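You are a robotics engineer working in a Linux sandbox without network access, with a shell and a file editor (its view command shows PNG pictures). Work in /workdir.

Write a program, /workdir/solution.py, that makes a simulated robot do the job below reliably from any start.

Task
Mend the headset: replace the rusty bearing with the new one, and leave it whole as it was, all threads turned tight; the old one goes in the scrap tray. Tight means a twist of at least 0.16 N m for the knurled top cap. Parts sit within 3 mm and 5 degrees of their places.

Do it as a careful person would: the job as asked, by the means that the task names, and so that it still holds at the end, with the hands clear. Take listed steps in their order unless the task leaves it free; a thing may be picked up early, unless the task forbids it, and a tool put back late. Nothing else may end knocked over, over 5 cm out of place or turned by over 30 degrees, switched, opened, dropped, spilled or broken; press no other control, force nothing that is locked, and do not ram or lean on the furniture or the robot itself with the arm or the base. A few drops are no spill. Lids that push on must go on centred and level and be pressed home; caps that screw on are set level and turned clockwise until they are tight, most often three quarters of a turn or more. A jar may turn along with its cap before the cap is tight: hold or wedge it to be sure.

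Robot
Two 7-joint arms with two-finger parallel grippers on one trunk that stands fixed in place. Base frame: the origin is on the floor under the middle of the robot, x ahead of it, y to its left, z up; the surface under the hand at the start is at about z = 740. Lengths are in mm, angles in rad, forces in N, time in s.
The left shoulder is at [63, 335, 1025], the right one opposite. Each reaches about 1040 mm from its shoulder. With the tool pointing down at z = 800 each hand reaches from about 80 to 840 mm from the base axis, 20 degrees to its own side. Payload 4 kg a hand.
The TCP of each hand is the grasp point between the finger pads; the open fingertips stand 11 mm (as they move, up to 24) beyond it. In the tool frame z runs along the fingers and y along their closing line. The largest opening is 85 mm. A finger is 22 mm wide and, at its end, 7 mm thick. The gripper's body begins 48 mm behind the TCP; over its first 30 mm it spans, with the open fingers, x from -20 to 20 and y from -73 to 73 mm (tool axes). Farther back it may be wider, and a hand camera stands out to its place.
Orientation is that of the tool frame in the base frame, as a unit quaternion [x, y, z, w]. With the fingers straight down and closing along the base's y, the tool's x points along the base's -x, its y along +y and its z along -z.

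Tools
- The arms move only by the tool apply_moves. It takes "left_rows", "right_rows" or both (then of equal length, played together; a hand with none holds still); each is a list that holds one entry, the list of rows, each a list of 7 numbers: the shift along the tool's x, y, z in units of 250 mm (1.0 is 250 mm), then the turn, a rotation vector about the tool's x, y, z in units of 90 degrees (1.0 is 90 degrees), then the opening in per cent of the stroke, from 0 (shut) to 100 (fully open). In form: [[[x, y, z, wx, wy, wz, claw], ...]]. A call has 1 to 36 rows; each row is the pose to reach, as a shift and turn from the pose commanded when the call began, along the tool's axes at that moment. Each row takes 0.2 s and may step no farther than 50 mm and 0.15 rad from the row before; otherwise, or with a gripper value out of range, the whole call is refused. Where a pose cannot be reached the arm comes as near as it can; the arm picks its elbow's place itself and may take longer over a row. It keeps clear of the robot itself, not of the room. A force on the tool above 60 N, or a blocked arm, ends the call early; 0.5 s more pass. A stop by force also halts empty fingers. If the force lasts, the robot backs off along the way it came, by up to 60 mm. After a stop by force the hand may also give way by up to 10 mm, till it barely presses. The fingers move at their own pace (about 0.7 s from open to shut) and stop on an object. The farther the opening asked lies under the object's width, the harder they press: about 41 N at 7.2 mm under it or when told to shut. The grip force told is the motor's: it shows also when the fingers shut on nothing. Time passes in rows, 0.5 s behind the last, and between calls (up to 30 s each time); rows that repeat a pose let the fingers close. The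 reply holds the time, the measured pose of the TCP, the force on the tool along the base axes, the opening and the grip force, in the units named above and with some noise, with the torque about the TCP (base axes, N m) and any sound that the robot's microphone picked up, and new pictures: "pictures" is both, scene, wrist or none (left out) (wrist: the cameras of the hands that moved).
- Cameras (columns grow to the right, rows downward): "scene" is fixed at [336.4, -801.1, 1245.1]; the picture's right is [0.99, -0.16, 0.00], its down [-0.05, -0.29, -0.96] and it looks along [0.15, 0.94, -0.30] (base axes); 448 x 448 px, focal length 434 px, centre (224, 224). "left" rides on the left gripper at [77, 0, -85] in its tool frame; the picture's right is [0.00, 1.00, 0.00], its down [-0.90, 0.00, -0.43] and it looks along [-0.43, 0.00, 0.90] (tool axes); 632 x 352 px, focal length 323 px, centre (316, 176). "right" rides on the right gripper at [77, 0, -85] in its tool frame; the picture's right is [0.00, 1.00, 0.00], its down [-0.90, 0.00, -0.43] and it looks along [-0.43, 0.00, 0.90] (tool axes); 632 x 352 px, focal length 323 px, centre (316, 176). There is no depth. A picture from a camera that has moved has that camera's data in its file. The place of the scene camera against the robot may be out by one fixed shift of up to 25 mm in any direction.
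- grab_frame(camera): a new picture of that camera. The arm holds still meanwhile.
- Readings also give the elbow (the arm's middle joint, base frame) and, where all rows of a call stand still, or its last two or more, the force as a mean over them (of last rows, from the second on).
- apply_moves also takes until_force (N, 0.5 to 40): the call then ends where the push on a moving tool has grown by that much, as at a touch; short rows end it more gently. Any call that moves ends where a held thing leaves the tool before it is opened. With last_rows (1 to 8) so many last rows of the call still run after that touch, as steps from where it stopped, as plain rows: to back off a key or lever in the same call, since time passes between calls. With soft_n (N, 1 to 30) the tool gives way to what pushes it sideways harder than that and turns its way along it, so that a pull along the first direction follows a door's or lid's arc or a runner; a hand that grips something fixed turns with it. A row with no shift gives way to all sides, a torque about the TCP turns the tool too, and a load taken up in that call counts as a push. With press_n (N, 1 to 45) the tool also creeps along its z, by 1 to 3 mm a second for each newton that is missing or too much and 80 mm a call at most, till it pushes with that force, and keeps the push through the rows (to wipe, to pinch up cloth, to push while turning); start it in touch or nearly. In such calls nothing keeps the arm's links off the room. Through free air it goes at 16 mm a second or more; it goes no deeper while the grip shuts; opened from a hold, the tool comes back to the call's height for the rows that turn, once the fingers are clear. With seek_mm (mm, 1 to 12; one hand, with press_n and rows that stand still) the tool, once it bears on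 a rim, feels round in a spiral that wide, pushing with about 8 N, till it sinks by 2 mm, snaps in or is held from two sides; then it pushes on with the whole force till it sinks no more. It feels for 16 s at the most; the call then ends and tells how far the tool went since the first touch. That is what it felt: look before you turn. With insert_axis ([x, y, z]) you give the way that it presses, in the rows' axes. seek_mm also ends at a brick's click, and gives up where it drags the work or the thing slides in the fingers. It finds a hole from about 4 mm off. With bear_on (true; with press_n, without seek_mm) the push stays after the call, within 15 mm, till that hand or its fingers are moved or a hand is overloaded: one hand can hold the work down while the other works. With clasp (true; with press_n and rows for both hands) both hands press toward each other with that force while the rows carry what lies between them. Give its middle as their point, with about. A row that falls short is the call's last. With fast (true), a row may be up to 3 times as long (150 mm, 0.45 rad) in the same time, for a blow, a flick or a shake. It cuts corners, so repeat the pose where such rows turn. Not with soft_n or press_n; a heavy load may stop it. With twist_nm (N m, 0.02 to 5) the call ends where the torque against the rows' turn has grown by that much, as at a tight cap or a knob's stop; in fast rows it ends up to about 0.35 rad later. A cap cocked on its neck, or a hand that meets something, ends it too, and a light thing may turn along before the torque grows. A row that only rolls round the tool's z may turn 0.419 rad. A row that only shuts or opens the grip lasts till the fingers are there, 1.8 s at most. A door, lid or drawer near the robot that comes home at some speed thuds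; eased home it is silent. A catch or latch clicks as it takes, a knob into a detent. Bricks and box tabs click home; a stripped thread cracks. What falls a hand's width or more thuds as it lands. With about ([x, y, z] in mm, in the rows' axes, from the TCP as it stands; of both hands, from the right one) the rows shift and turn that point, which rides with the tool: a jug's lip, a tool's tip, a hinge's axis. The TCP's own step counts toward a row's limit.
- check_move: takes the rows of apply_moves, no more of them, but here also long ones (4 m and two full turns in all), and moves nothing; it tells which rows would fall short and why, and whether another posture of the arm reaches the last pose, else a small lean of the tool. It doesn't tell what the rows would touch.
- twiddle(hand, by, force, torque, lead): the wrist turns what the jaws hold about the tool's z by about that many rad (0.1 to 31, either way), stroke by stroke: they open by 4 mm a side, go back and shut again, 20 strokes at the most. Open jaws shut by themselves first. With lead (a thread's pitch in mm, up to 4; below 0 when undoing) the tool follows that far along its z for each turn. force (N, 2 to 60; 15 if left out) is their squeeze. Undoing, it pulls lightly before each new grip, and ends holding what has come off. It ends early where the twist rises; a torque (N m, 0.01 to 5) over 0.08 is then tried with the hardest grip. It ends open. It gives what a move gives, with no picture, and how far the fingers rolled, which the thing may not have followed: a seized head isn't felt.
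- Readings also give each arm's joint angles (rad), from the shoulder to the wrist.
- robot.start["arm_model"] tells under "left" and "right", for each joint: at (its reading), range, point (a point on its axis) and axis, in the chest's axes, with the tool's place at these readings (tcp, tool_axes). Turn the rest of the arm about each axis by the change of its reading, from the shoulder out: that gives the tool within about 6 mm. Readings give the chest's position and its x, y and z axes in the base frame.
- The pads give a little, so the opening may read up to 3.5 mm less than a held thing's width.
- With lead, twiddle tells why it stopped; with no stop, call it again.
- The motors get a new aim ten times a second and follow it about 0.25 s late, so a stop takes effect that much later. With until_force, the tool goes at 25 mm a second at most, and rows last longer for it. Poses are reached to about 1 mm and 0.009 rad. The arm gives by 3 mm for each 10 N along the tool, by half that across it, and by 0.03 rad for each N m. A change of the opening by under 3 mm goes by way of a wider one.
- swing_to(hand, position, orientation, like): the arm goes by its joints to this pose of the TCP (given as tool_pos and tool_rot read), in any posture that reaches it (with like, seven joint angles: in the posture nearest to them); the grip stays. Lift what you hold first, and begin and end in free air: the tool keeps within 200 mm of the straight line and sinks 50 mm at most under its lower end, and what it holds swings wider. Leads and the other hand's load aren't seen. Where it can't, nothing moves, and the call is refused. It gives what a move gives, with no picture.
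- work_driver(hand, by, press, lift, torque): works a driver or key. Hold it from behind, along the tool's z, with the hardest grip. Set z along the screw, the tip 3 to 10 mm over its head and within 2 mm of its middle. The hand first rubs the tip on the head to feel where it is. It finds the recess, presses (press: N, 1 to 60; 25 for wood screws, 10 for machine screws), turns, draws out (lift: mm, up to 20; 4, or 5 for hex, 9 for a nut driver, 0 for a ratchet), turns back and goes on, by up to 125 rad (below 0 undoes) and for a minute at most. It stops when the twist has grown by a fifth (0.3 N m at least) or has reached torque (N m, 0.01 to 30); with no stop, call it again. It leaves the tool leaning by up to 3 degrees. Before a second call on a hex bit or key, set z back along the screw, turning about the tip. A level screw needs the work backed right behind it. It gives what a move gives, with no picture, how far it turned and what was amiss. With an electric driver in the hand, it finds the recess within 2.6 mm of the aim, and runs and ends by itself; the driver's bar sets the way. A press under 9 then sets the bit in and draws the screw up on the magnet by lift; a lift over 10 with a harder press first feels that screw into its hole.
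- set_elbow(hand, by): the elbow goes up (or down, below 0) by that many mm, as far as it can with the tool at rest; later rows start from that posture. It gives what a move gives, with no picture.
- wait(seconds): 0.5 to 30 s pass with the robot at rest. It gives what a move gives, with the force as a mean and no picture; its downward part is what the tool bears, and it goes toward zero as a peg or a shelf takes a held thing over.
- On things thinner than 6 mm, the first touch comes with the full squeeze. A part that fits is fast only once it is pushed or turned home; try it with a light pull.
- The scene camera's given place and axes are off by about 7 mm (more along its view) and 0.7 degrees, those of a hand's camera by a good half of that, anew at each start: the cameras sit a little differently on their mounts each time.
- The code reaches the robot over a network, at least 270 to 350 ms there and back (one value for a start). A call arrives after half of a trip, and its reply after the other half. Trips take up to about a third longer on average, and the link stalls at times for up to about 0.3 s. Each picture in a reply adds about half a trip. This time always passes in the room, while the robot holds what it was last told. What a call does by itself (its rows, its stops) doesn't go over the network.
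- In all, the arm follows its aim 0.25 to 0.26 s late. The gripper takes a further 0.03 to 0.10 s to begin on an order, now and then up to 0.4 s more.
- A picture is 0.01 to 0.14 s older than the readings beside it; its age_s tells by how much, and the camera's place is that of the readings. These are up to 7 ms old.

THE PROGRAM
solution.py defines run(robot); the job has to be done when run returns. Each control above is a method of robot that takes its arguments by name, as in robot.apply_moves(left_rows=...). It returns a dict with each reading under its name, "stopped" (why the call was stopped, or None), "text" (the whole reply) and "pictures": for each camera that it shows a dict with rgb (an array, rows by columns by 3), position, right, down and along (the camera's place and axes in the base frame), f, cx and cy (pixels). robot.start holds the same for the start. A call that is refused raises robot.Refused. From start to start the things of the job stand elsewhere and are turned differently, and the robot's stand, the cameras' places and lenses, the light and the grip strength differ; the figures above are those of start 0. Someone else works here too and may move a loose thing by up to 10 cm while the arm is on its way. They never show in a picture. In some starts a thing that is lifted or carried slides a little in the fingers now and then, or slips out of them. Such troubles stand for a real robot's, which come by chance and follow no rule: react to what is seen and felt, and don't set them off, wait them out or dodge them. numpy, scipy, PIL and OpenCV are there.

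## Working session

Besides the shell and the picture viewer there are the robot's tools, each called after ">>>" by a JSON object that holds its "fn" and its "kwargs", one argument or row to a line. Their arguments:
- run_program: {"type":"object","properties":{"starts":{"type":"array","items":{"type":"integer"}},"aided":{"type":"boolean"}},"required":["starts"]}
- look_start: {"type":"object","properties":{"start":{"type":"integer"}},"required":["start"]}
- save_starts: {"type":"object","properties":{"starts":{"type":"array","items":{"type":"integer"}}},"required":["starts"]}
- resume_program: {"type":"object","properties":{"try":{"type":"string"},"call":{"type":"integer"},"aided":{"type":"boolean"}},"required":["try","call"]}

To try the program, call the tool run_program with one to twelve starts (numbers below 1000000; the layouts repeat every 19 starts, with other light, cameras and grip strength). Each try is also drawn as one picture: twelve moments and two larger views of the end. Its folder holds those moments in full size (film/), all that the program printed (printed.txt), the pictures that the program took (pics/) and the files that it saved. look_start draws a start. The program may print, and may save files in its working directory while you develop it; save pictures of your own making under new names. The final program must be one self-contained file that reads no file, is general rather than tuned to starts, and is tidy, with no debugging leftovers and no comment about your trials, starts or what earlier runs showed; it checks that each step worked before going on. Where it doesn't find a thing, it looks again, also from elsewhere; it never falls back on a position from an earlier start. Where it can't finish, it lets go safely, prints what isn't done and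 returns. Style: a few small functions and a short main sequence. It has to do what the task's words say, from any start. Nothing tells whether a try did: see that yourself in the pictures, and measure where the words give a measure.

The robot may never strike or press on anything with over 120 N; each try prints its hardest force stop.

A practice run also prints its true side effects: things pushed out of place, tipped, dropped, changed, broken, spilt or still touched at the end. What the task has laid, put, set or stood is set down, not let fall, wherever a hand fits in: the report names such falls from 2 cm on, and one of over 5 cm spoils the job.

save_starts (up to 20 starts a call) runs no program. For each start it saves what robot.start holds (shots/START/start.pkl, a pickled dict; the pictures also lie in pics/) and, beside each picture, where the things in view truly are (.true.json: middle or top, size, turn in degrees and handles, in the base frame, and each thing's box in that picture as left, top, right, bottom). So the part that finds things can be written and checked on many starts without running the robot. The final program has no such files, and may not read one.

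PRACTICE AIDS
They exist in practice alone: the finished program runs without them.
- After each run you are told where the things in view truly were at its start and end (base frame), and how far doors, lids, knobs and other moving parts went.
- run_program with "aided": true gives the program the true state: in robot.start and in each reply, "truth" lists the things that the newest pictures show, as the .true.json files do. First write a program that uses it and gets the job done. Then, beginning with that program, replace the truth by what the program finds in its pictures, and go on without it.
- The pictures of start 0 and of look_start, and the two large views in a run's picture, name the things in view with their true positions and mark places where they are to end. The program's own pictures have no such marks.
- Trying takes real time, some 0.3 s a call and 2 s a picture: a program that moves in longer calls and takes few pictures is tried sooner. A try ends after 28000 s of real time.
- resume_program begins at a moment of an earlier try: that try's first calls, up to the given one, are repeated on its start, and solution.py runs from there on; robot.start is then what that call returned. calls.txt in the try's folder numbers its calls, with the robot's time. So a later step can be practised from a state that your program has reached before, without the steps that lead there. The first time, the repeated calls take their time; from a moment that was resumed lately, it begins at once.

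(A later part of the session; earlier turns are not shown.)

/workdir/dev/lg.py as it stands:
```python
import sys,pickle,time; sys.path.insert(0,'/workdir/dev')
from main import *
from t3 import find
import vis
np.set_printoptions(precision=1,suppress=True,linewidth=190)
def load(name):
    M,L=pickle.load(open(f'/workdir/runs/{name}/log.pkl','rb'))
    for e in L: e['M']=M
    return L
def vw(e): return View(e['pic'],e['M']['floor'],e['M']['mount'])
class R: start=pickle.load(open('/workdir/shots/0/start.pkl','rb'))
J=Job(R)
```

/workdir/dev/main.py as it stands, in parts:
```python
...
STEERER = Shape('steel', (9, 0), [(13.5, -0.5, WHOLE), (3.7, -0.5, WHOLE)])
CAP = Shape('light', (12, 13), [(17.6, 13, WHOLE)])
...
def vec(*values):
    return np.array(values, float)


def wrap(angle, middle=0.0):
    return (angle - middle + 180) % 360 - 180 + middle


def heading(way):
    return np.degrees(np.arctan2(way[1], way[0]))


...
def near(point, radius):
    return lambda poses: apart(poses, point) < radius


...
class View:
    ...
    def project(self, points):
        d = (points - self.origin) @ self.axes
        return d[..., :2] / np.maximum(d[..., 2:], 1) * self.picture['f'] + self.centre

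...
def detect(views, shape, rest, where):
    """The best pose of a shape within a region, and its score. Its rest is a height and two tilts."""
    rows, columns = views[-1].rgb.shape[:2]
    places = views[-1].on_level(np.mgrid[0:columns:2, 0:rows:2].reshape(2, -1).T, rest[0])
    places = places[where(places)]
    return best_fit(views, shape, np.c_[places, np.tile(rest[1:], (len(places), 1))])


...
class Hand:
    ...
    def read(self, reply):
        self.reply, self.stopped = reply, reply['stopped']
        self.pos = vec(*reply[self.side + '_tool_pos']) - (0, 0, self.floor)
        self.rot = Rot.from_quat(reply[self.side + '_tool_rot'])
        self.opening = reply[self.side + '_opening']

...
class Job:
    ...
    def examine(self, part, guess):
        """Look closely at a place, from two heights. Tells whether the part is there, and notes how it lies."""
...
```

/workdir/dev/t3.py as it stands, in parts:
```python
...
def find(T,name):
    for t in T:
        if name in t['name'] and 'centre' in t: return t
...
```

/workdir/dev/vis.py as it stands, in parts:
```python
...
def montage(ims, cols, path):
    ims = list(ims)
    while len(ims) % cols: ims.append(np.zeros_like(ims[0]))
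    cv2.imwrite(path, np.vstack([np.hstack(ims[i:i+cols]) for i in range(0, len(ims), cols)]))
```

```bash
cd /workdir && cat > dev/u1.py <<'E'
from lg import *
def crop(e,name,half=55,zoom=3,at=None):
    v=vw(e); t=find(e,name) if at is None else None
    c=vec(*t['centre'])-(0,0,752) if at is None else vec(*at)
    px=v.project(c).astype(int)
    d=np.linalg.norm(v.origin-c); half=int(323*42/d)
    im=cv2.copyMakeBorder(e['pic']['rgb'][...,::-1],300,300,300,300,0)
    im=cv2.resize(im[px[1]-half+300:px[1]+half+300,px[0]-half+300:px[0]+half+300],(300,300),interpolation=cv2.INTER_CUBIC)
    return im
if __name__=='__main__':
    A=load('020_start4');B=load('020_start6')
    import re
    def idx(L,ctx): return [i for i,e in enumerate(L) if any(ctx in c for c in e['ctx'])]
    print(idx(B,'examine(top cap'),idx(B,'examine(clamp'),idx(B,'examine(new'))
    ims=[crop(A[i],'new bearing') for i in (12,18,21,28)]+[crop(B[i],'new bearing') for i in (12,18)]
    k=idx(B,'examine(top cap'); ims+=[crop(B[i],'top cap') for i in k[:2]]
    k=idx(B,'examine(clamp'); ims+=[crop(B[i],'clamp') for i in k[:2]]
    ims+=[crop(A[i],'new bearing') for i in (24,29)]
    vis.montage(ims,4,'view/a.png')
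E
python3 dev/u1.py
```

```text
[54, 55, 57, 58, 63, 64] [70, 71, 77, 78, 79, 80] [10, 11, 16, 17, 21, 22, 24, 25, 27, 28, 32, 33, 36, 37, 39, 40, 42, 43, 46, 47]Traceback (most recent call last):
  File "/workdir/dev/u1.py", line 15, in <module>
    ims=[crop(A[i],'new bearing') for i in (12,18,21,28)]+[crop(B[i],'new bearing') for i in (12,18)]
         ~~~~^^^^^^^^^^^^^^^^^^^^
  File "/workdir/dev/u1.py", line 3, in crop
    v=vw(e); t=find(e,name) if at is None else None
               ~~~~^^^^^^^^
  File "/workdir/dev/t3.py", line 6, in find
    if name in t['name'] and 'centre' in t: return t
               ~^^^^^^^^
TypeError: string indices must be integers, not 'str'
```

View /workdir/view/a.png

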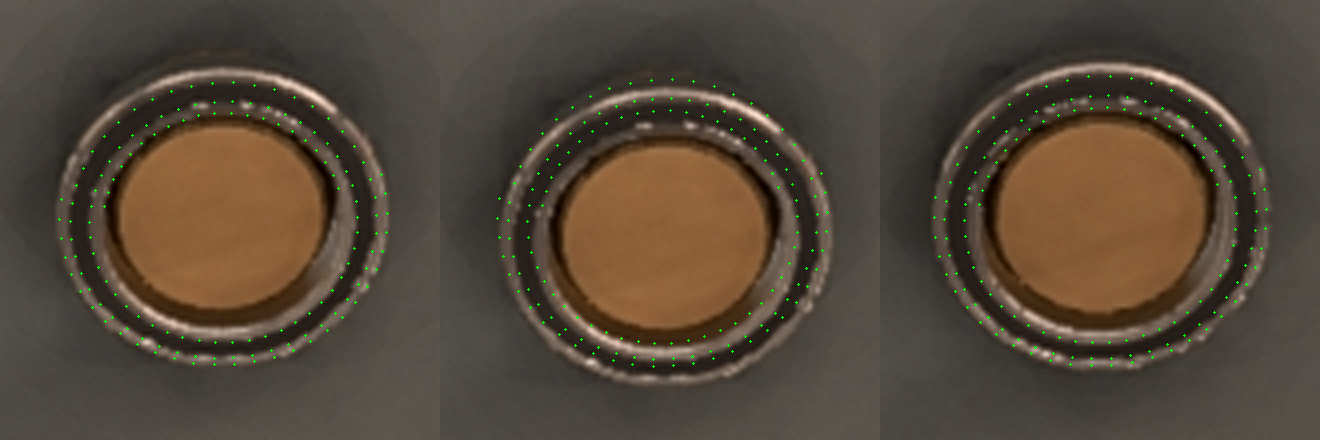

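```bash
cd /workdir && cat dev/t3.py | head -12; python3 - <<'E'
import re
s=open('/workdir/dev/lg.py').read()
s=s.replace("from t3 import find\n","""def find(e,name):
    for t in (e['truth'] if isinstance(e,dict) else e) or []:
        if name in t['name'] and 'centre' in t: return t
""")
open('/workdir/dev/lg.py','w').write(s)
E
python3 dev/u1.py
```

```text
import sys,pickle; sys.path.insert(0,'dev')
from vis import *
np.set_printoptions(precision=2,suppress=True,linewidth=170)
def find(T,name):
    for t in T:
        if name in t['name'] and 'centre' in t: return t
def tune(items,shape,fixh=(),rng=1.5):
    out=[]
    for i,(r,h,s) in enumerate(shape):
        best=max((np.mean([edge_score(v,[(r+dr,h+dh,s)],p[None],0.8)[0] for v,p in items]),r+dr,h+dh) for dr in np.arange(-rng,rng+.01,0.15) for dh in ([0] if i in fixh else np.arange(-rng,rng+.01,0.15)))
        out.append((round(best[1],2),round(best[2],2),s)); print('   ',out[-1],round(best[0],2))
    return [(float(a),float(b),c) for a,b,c in out]
[54, 55, 57, 58, 63, 64] [70, 71, 77, 78, 79, 80] [10, 11, 16, 17, 21, 22, 24, 25, 27, 28, 32, 33, 36, 37, 39, 40, 42, 43, 46, 47]
```

View /workdir/view/a.png

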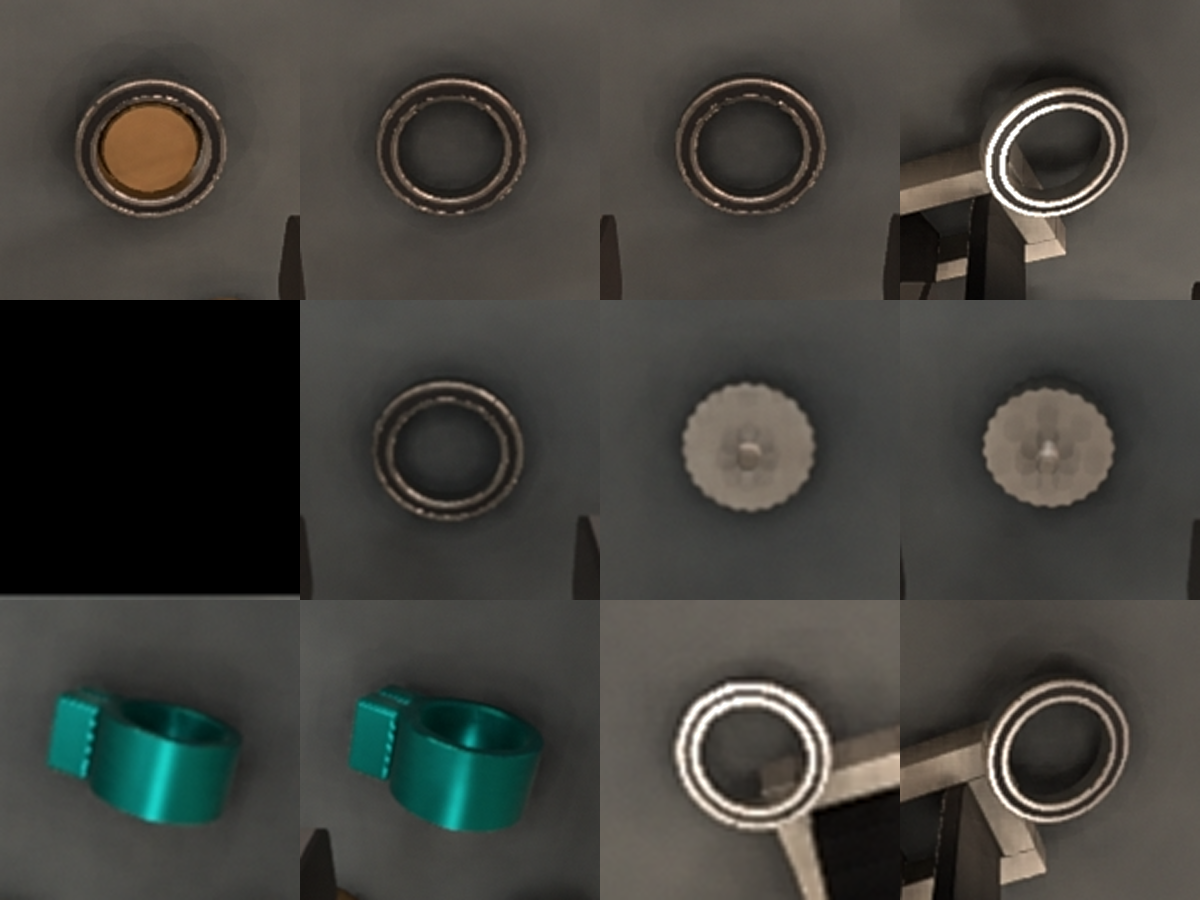

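```bash
cd /workdir && cat > dev/u2.py <<'E'
from lg import *
for r in ('021_start3','021_start5','021_start0','015_start1','015_start7'):
    L=load(r); print(r)
    for i,e in enumerate(L):
        for nm,w in (('rusty',40),('new bearing',40),('top cap',36),('clamp',38),('orange',35),('gold',35),('dust',44),('compression',35)):
            t=find(e,nm)
            if t and abs(e['opening']-w)<2.5:
                d=Rot.from_quat(e['rot']).inv().apply(vec(*t['centre'])-e['pos'])
                if np.linalg.norm(d[:2])<9 and 0<d[2]<28 and not any('feel' in c for c in e['ctx']): print('  ',i,e['t'],nm,d,t['tilt'],e['opening'],end=' |')
    print()
E
python3 dev/u2.py; ls runs/021_start0/film runs/020_start4/film
```

```text
021_start3
   16 244.0 top cap [ 0.5 -0.1 20.7] 0 35.5 |   25 363.4 dust [ 0.5 -0.3 10.6] 1 44.3 |   30 425.2 rusty [ 1.6  0.2 22.5] 0 40.5 |   37 471.9 rusty [-0.2 -0.6 19.2] 1 40.4 |   41 500.8 new bearing [-0.2 -0.6 14. ] 1 40.3 |   44 537.7 compression [ 0.3 -0.1 20.4] 1 35.6 |   45 542.6 compression [ 0.3 -0.3 20.8] 1 35.6 |   46 547.0 compression [ 0.4 -0.  20.5] 5 35.6 |   47 551.1 compression [ 0.8 -0.4 20.3] 10 35.6 |   50 585.6 dust [ 1.6 -0.1 11. ] 0 44.3 |   51 591.5 dust [ 1.4 -0.3 10.5] 0 44.3 |   52 595.6 dust [ 1.6 -0.4 10.7] 0 44.3 |   55 627.4 gold [-0.7 -0.2 17.5] 0 35.2 |   58 663.6 gold [-1.1 -0.3 17.5] 0 35.3 |   61 695.3 orange [-0.2 -0.6 18. ] 0 35.5 |   62 700.4 orange [-0.3 -0.4 17.4] 0 35.5 |   63 704.5 orange [ 0.1  0.3 17.3] 0 35.5 |   66 739.6 clamp [ 7.8 -0.1 12.6] 5 37.8 |   67 744.1 clamp [ 8.2 -0.3 13.3] 5 37.8 |   68 747.7 clamp [ 7.4 -0.1 12.6] 5 37.8 |   69 751.1 clamp [ 8.3  0.2 12.5] 5 37.8 |   70 754.7 clamp [ 7.6 -0.1 13.1] 4 37.8 |   71 758.4 clamp [ 7.5 -0.2 12.4] 4 37.8 |   72 762.7 clamp [ 7.5 -0.2 12.3] 4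 37.8 |   73 765.8 clamp [ 7.7 -0.2 13.3] 4 37.8 |   76 795.5 clamp [ 6.3 -0.3 12.1] 1 37.6 |   79 824.0 top cap [ 0.1 -0.3 19.2] 1 35.7 |   80 828.2 top cap [-0.   0.4 19.8] 1 35.7 |
021_start5
   16 237.7 top cap [-0.  -0.5 21.5] 1 35.9 |   25 357.2 dust [ 0.5 -0.3 10.7] 1 45.7 |   36 465.9 rusty [ 1.5 -0.2 19.7] 180 40.9 |   40 490.6 new bearing [ 1.7  0.2 13.3] 0 40.0 |   43 528.0 compression [ 1.3 -0.1 20.1] 0 35.7 |   46 564.5 dust [ 2.2  0.2 10.4] 0 45.5 |   49 599.4 gold [ 1.   0.1 17.6] 0 35.3 |   52 634.0 orange [ 1.9 -0.  18. ] 0 34.6 |   53 639.3 orange [ 2.6  0.4 17.6] 0 34.6 |   54 643.4 orange [ 1.8  0.1 18. ] 0 34.6 |   55 647.6 orange [ 1.9 -0.4 18.2] 0 34.6 |
021_start0
   16 239.2 top cap [ 0.2  0.  20.3] 0 35.7 |   25 362.2 dust [-0.5 -0.4 10.9] 1 45.4 |
015_start1
   11 234.2 top cap [-0.3 -0.6 19.5] 0 35.8 |   13 260.0 clamp [5.7 0.3 9.5] 0 37.7 |   15 289.7 orange [-0.   0.1 18.4] 0 34.6 |   17 315.9 gold [-0.4  0.2 18.5] 0 34.8 |   19 347.2 dust [-0.9  0.1 10.4] 1 44.3 |   20 355.6 dust [-0.6 -0.4 10.6] 1 44.3 |   22 382.7 compression [-0.8 -0.  20.3] 0 34.9 |   24 414.6 rusty [ 0.5  0.3 21.1] 0 39.9 |   27 441.4 new bearing [ 0.1  0.  13.3] 2 40.0 |   28 447.1 new bearing [-0.1 -0.3 13. ] 2 40.0 |   30 482.5 compression [ 0.4 -0.2 20.3] 1 34.9 |   31 488.5 compression [ 0.2 -0.1 20.2] 0 34.9 |   33 523.4 dust [ 0.4  0.4 10.7] 0 44.3 |   34 529.5 dust [-0.   0.2 10.8] 0 44.3 |   36 562.4 gold [-0.2  0.3 17.2] 0 34.8 |   37 568.2 gold [-0.  -0.2 18. ] 0 34.8 |   39 601.5 orange [ 1.2  0.4 18.3] 0 34.8 |   40 607.3 orange [ 0.7 -0.  18.1] 0 34.8 |   42 639.0 clamp [ 5.9  0.1 11.9] 0 37.7 |   43 645.4 clamp [ 6.6 -0.3 11.5] 0 37.7 |   45 673.6 top cap [-0.4 -0.5 19.5] 1 36.0 |   46 678.5 top cap [-0.4 -0.1 19.4] 1 36.0 |   47 687.7 top cap [-0.9 -0.2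 19.1] 0 36.0 |   50 705.0 top cap [ 0.4  0.1 18.6] 1 35.9 |   51 709.9 top cap [ 0.4 -0.1 19.1] 2 35.9 |   52 719.4 top cap [ 0.5  0.3 19.1] 0 35.9 |   55 735.0 top cap [-0.3  0.3 19.1] 1 36.1 |   56 739.8 top cap [-0.3  0.3 19.8] 1 36.1 |   57 749.0 top cap [-0.7 -0.2 19.3] 0 36.1 |   60 766.8 top cap [-0.7 -0.5 19.5] 1 36.1 |   61 771.6 top cap [-1.2 -0.1 19.7] 1 36.1 |   62 780.8 top cap [-1.3  0.5 18.9] 0 36.1 |   65 798.3 top cap [-1.6  0.3 19.1] 2 36.1 |   66 803.2 top cap [-1.9 -0.2 18.7] 1 36.1 |   67 812.5 top cap [-1.6 -0.6 18.8] 0 35.7 |   70 830.1 top cap [-1.7 -0.4 19.4] 1 35.9 |   71 834.9 top cap [-1.8 -0.2 19.8] 1 35.9 |
015_start7
   12 253.0 top cap [ 0.2  0.  19.7] 0 35.9 |   14 280.1 clamp [6.7 0.4 9.1] 0 37.7 |   16 312.4 orange [ 0.8  0.4 18.6] 0 34.9 |   18 343.0 gold [ 0.  -0.7 18.3] 0 34.9 |   20 377.1 dust [ 0.3  0.4 11.5] 1 44.6 |   21 386.1 dust [ 0.2 -0.6 12. ] 1 44.6 |   23 412.7 compression [ 0.7  0.3 20. ] 0 34.7 |   25 445.2 rusty [ 0.   0.3 20.5] 0 39.9 |   28 473.8 new bearing [ 0.4 -0.5 13.3] 1 40.1 |   29 480.4 new bearing [ 0.8 -0.4 12.8] 1 40.1 |   31 513.9 compression [-0.3  0.2 19.2] 1 35.0 |   32 520.4 compression [-0.4  0.3 19.6] 0 35.0 |   34 552.9 dust [ 1.5 -0.2 10.2] 0 44.4 |   35 559.1 dust [ 1.4 -0.6 10.8] 0 44.4 |   37 591.8 gold [ 0.6  0.2 18.5] 0 35.1 |   38 598.1 gold [ 0.6  0.3 18.4] 1 35.1 |   40 631.1 orange [ 0.8  0.3 17.3] 0 34.9 |   41 637.3 orange [ 0.7  0.3 17.8] 0 34.9 |   43 666.2 clamp [ 7.5 -0.2 11.7] 0 37.7 |   44 672.8 clamp [ 7.3 -0.2 11.7] 0 37.7 |   46 701.6 top cap [-0.9 -0.1 18.6] 1 36.2 |   47 706.7 top cap [-0.3  0.4 18.7] 1 36.2 |   48 716.6 top cap [-0.5  0.1 19. ] 0 36.2 |   51 731.8 top cap [ 0.3  0.2 19.3] 1 36.0 |   52 736.9 top cap [-0.3  0.2 19.8] 1 36.0 |
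runs/020_start4/film:
00_0s.png
01_24s.png
02_66s.png
03_92s.png
04_129s.png
05_168s.png
06_247s.png
07_327s.png
08_424s.png
09_529s.png
10_751s.png
11_869s.png

runs/021_start0/film:
00_0s.png
01_12s.png
02_32s.png
03_44s.png
04_66s.png
05_138s.png
06_251s.png
07_284s.png
08_341s.png
09_382s.png
10_451s.png
11_485s.png
```

```bash
cd /workdir && python3 - <<'E'
from PIL import Image
a=Image.open('runs/021_start0/film/11_485s.png');print(a.size)
fs=['runs/021_start0/film/04_66s.png','runs/021_start0/film/06_251s.png','runs/021_start0/film/11_485s.png','runs/020_start4/film/06_247s.png']
W=Image.new('RGB',(1400,1000))
for i,f in enumerate(fs):
    im=Image.open(f).convert('RGB'); w,h=im.size
    W.paste(im.crop((int(w*.2),int(h*.15),int(w*.9),int(h*.85))).resize((700,700)).crop((0,0,700,500)) if i<3 else im.crop((int(w*.2),int(h*.4),int(w*.9),int(h*.9))).resize((700,500)),(700*(i%2),500*(i//2)))
W.save('view/a.png')
E
```

```text
(640, 400)
```

View /workdir/view/a.png

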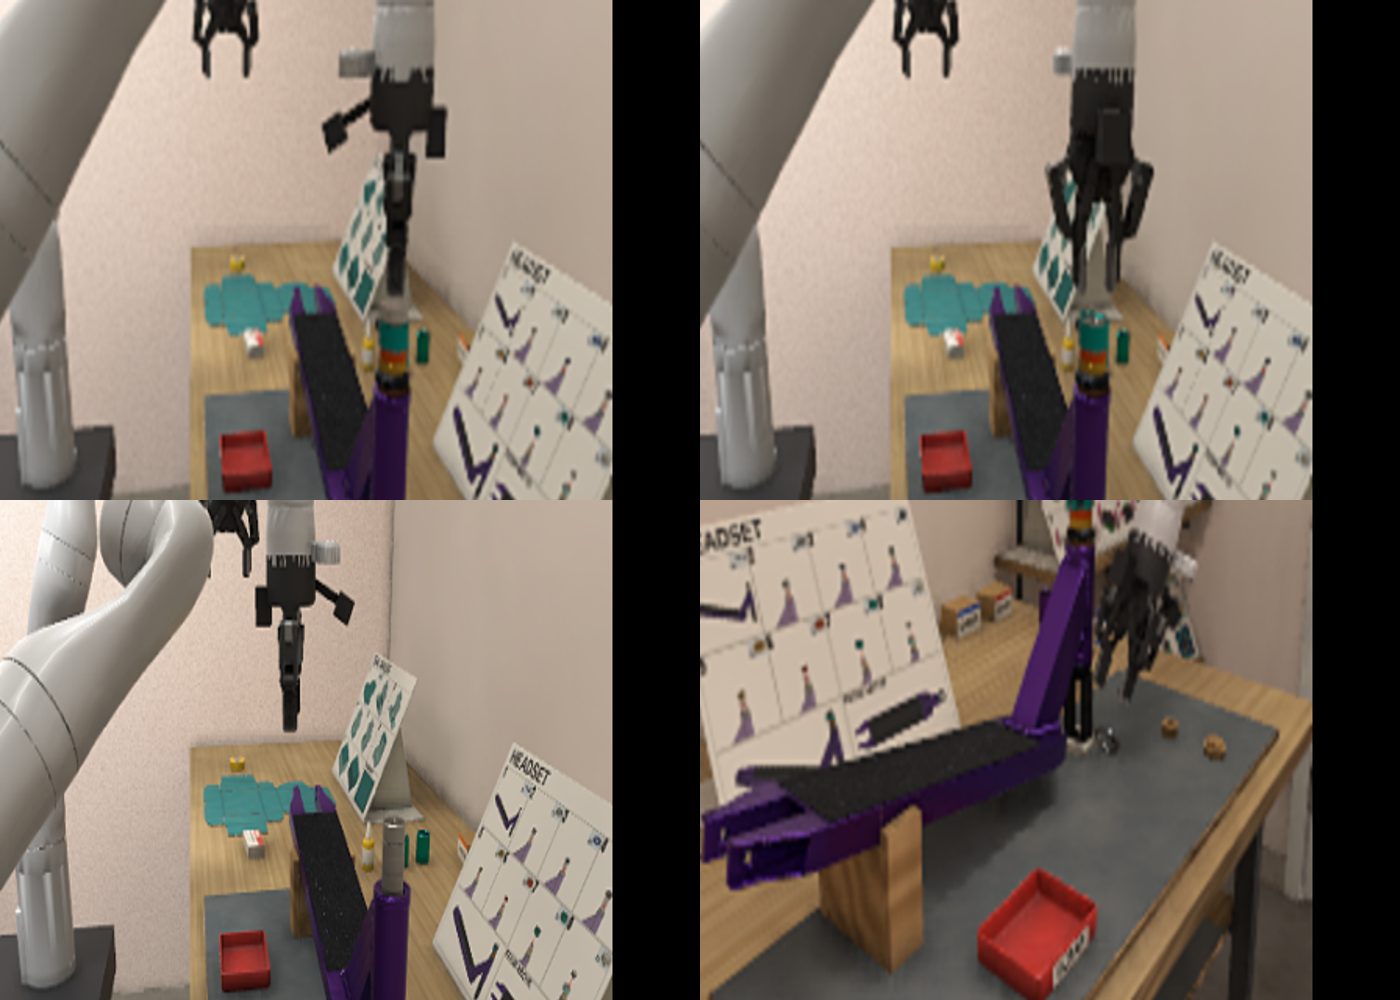

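```bash
cd /workdir && cat > dev/u3.py <<'E'
from lg import *
np.set_printoptions(precision=2)
for r in ('021_start3','021_start5','021_start0'):
    L=load(r); M=L[0]['M']; print(r,M['axis'],M['mount'],M['floor'])
    out=[]
    for i,e in enumerate(L):
        if e['ctx'] and (e['ctx'][-1].startswith('feel_top') or e['ctx'][-1].startswith('sight')):
            v=vw(e); yaw=heading(Rot.from_quat(e['rot']).as_matrix()[:,1])-90
            a=max([(*detect([v],s,(z,0,0),near(M['axis'],5)),n) for s,z,n in ((STEERER,276,'S'),(CAP,278,'C'),(CAP,282,'c'))],key=score_of)
            out.append(f'{a[2]}{wrap(yaw):.0f}:{a[0][:2]-M["axis"]} {a[1]:.2f}')
    print(' '.join(out))
E
python3 dev/u3.py; for s in 3 5; do grep -E "enter|until_f=(4|9) |held \[" runs/021_start$s/trace.txt | sed 's/row.*now lie/T/' | grep -v "< enter" | awk '{$1=$1};1' | cut -c1-90 | sed 's/#[0-9]* t[0-9.]* until_//' | tail -n +3 | head -34 | tr '\n' '|'; echo; done
```

```text
021_start3 [650.33 -90.04] [ 0.59 -0.26  0.86  0.25  0.35  0.01] 751.7850063468445
C-20:[-0.   -0.14] 0.56 C-31:[0.   0.14] 0.55 C-20:[-0.4   0.05] 0.48 S-90:[-0.22 -1.15] 0.84 S-20:[-0.4   0.12] 0.60 S-20:[-0.53  0.37] 0.60 S-20:[-0.4   0.28] 0.59 S-20:[-1.01  0.24] 0.61 S-20:[-0.74  0.29] 0.60 S-20:[-0.74  0.45] 0.60 S-20:[-0.86  0.26] 0.59 S-20:[-0.92  0.33] 0.60 S-20:[-0.78  0.36] 0.59 S-20:[-0.51  0.27] 0.59 S-20:[ 0.71 -0.53] 0.51 S-20:[-0.57  0.17] 0.59 S-20:[-0.75  0.46] 0.61 S-90:[-0.46 -0.43] 0.84 c-20:[-0.05  0.37] 0.44 c-20:[-0.35 -0.58] 0.45 c-20:[-0.84  0.54] 0.48 C-20:[ 0.05 -0.6 ] 0.47 C-20:[-0.15  0.18] 0.49
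021_start5 [ 651.87 -139.72] [-2.33 -1.69 -2.03 -0.08  0.14  0.03] 751.9850063468444
C-20:[-0.22  0.09] 0.58 C-90:[ 0.22 -0.09] 0.78 C-20:[-0.25 -0.18] 0.53 S-90:[-0.12 -0.69] 0.81 S-20:[-0.13  0.07] 0.57 S-20:[-0.07  0.14] 0.57 S-20:[-0.32  0.26] 0.58 S-20:[-0.1   0.11] 0.58 S-20:[ 0.12 -0.01] 0.56 S-20:[-0.06  0.38] 0.56 S-20:[-0.36  0.08] 0.57 S-20:[-0.07  0.12] 0.57 S-20:[-0.12  0.21] 0.57 S-20:[-0.28  0.43] 0.59 S-20:[-0.34  0.35] 0.59 c-20:[ 4.09 -2.17] 0.33
021_start0 [600.98 -88.73] [-0.81 -0.01 -5.86 -0.12 -0.19 -0.12] 751.9850063468444
C-20:[-0.51  0.03] 0.58 C-90:[ 0.51 -0.03] 0.77 C-20:[0.56 0.07] 0.52 S-90:[ 0.42 -0.95] 0.84 S-20:[ 0.46 -0.2 ] 0.60 S-20:[-0.11  0.31] 0.59 S-20:[0.13 0.18] 0.59 S-20:[0.23 0.15] 0.59 S-20:[0.02 0.04] 0.58 S-20:[0.1  0.22] 0.60
held [0.4, -1.5, 16.5] tilt 0.00|held [-0.0, -0.9, 17.8] tilt 0.00|> enter(new bearing,276)|f=4 [650.8, -89.5, 284.6] [-20.0, 0.0] F 0.9 op 40.3|f=9 [650.6, -89.7, 241.6] [-20.0, -0.1] F 1.2 op 40.3 T|held [0.8, -1.2, 23.5] tilt 0.00|> enter(compression ring,276)|f=4 [652.3, -87.7, 298.2] [-19.8, -0.2] F 1.2 op 35.6 T|held [0.7, -1.0, 23.5] tilt 0.00|f=4 [650.1, -89.3, 296.7] [-20.2, -0.0] F 1.7 op 35.6 Ts|held [2.3, -1.0, 21.1] tilt 0.00|f=4 [653.3, -90.0, 296.0] [-19.8, 0.4] F 1.4 op 35.6 Ts|held [-0.7, -1.4, 27.6] tilt 0.00|f=4 [651.1, -89.4, 294.6] [-20.1, -0.4] F 3.1 op 35.6|f=9 [651.0, -89.3, 248.4] [-20.1, -0.2] F 2.1 op 35.6|held [1.9, -0.9, 16.6] tilt 0.00|> enter(dust cover,276)|f=4 [653.2, -89.2, 286.8] [-20.0, -0.2] F 3.8 op 44.3|held [1.9, -1.2, 16.6] tilt 0.00|f=4 [652.7, -89.0, 287.0] [-20.1, 0.1] F 2.4 op 44.3|held [1.7, -1.1, 16.6] tilt 0.00|f=4 [652.7, -89.8, 286.3] [-20.1, 0.1] F 2.2 op 44.3|f=9 [652.6, -90.0, 241.5] [-20.0, -0.2] F 8.8 op 44.3|held [-0.7, -0.9, 23.3] tilt 0.00|> enter(gold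 spacer,276)|f=4 [650.1, -88.9, 291.4] [-20.0, -0.1] F 0.5 op 35.2|f=9 [650.2, -89.6, 258.6] [-20.0, -0.2] F 4.9 op 35.2|held [-0.8, -0.9, 23.1] tilt 0.00|> enter(gold spacer,276)|f=4 [650.3, -89.4, 292.0] [-20.1, -0.1] F 1.1 op 35.3|f=9 [650.4, -88.7, 258.7] [-20.1, -0.1] F 6.0 op 35.3|held [-0.1, -1.4, 23.3] tilt 0.00|> enter(orange spacer,276)|f=4 [650.1, -88.5, 297.3] [-20.0, -0.0] F 1.4 op 35.5 T|
held [-0.7, 0.0, 16.5] tilt 0.00|held [-0.6, 0.1, 18.2] tilt 0.00|> enter(new bearing,276)|f=4 [652.4, -139.8, 286.4] [-20.0, 0.0] F 0.4 op 39.9|f=9 [652.1, -139.1, 241.5] [-20.0, 0.0] F 1.5 op 39.9 T|held [-0.8, -0.2, 23.0] tilt 0.00|> enter(compression ring,276)|f=4 [652.1, -139.4, 291.4] [-20.0, -0.0] F 2.1 op 35.7|f=9 [651.6, -139.5, 247.0] [-20.0, -0.3] F 5.4 op 35.7|held [0.7, -0.2, 16.8] tilt 0.00|> enter(dust cover,276)|f=4 [653.8, -139.7, 286.6] [-19.9, 0.1] F 2.9 op 45.5|f=9 [653.1, -139.9, 241.7] [-20.0, -0.1] F 6.1 op 45.5|held [-0.1, -0.2, 23.0] tilt 0.00|> enter(gold spacer,276)|f=4 [652.2, -139.9, 291.2] [-20.0, -0.1] F 1.0 op 35.3|f=9 [651.9, -139.8, 258.6] [-20.0, -0.4] F 4.3 op 35.3|held [0.1, -0.0, 23.0] tilt 0.00|> enter(orange spacer,276)|f=4 [651.9, -139.5, 297.2] [-20.0, -0.5] F 3.4 op 34.6 T|held [0.6, -0.1, 23.0] tilt 0.00|f=4 [652.5, -139.7, 296.5] [-20.1, 0.1] F 0.9 op 34.6 Ts|held [0.3, 0.1, 23.0] tilt 0.00|f=4 [653.7, -140.3, 296.9] [-20.1, 0.1] F 2.1 op 34.6 Ts|held [0.5, -0.1, 23.0] tilt 0.00|f=4 [653.2, -140.0, 292.3] [-20.1, 0.1] F 0.7 op 34.6|f=9 [652.4, -140.4, 268.5] [-20.1, -0.1] F 4.1 op 34.6|
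```

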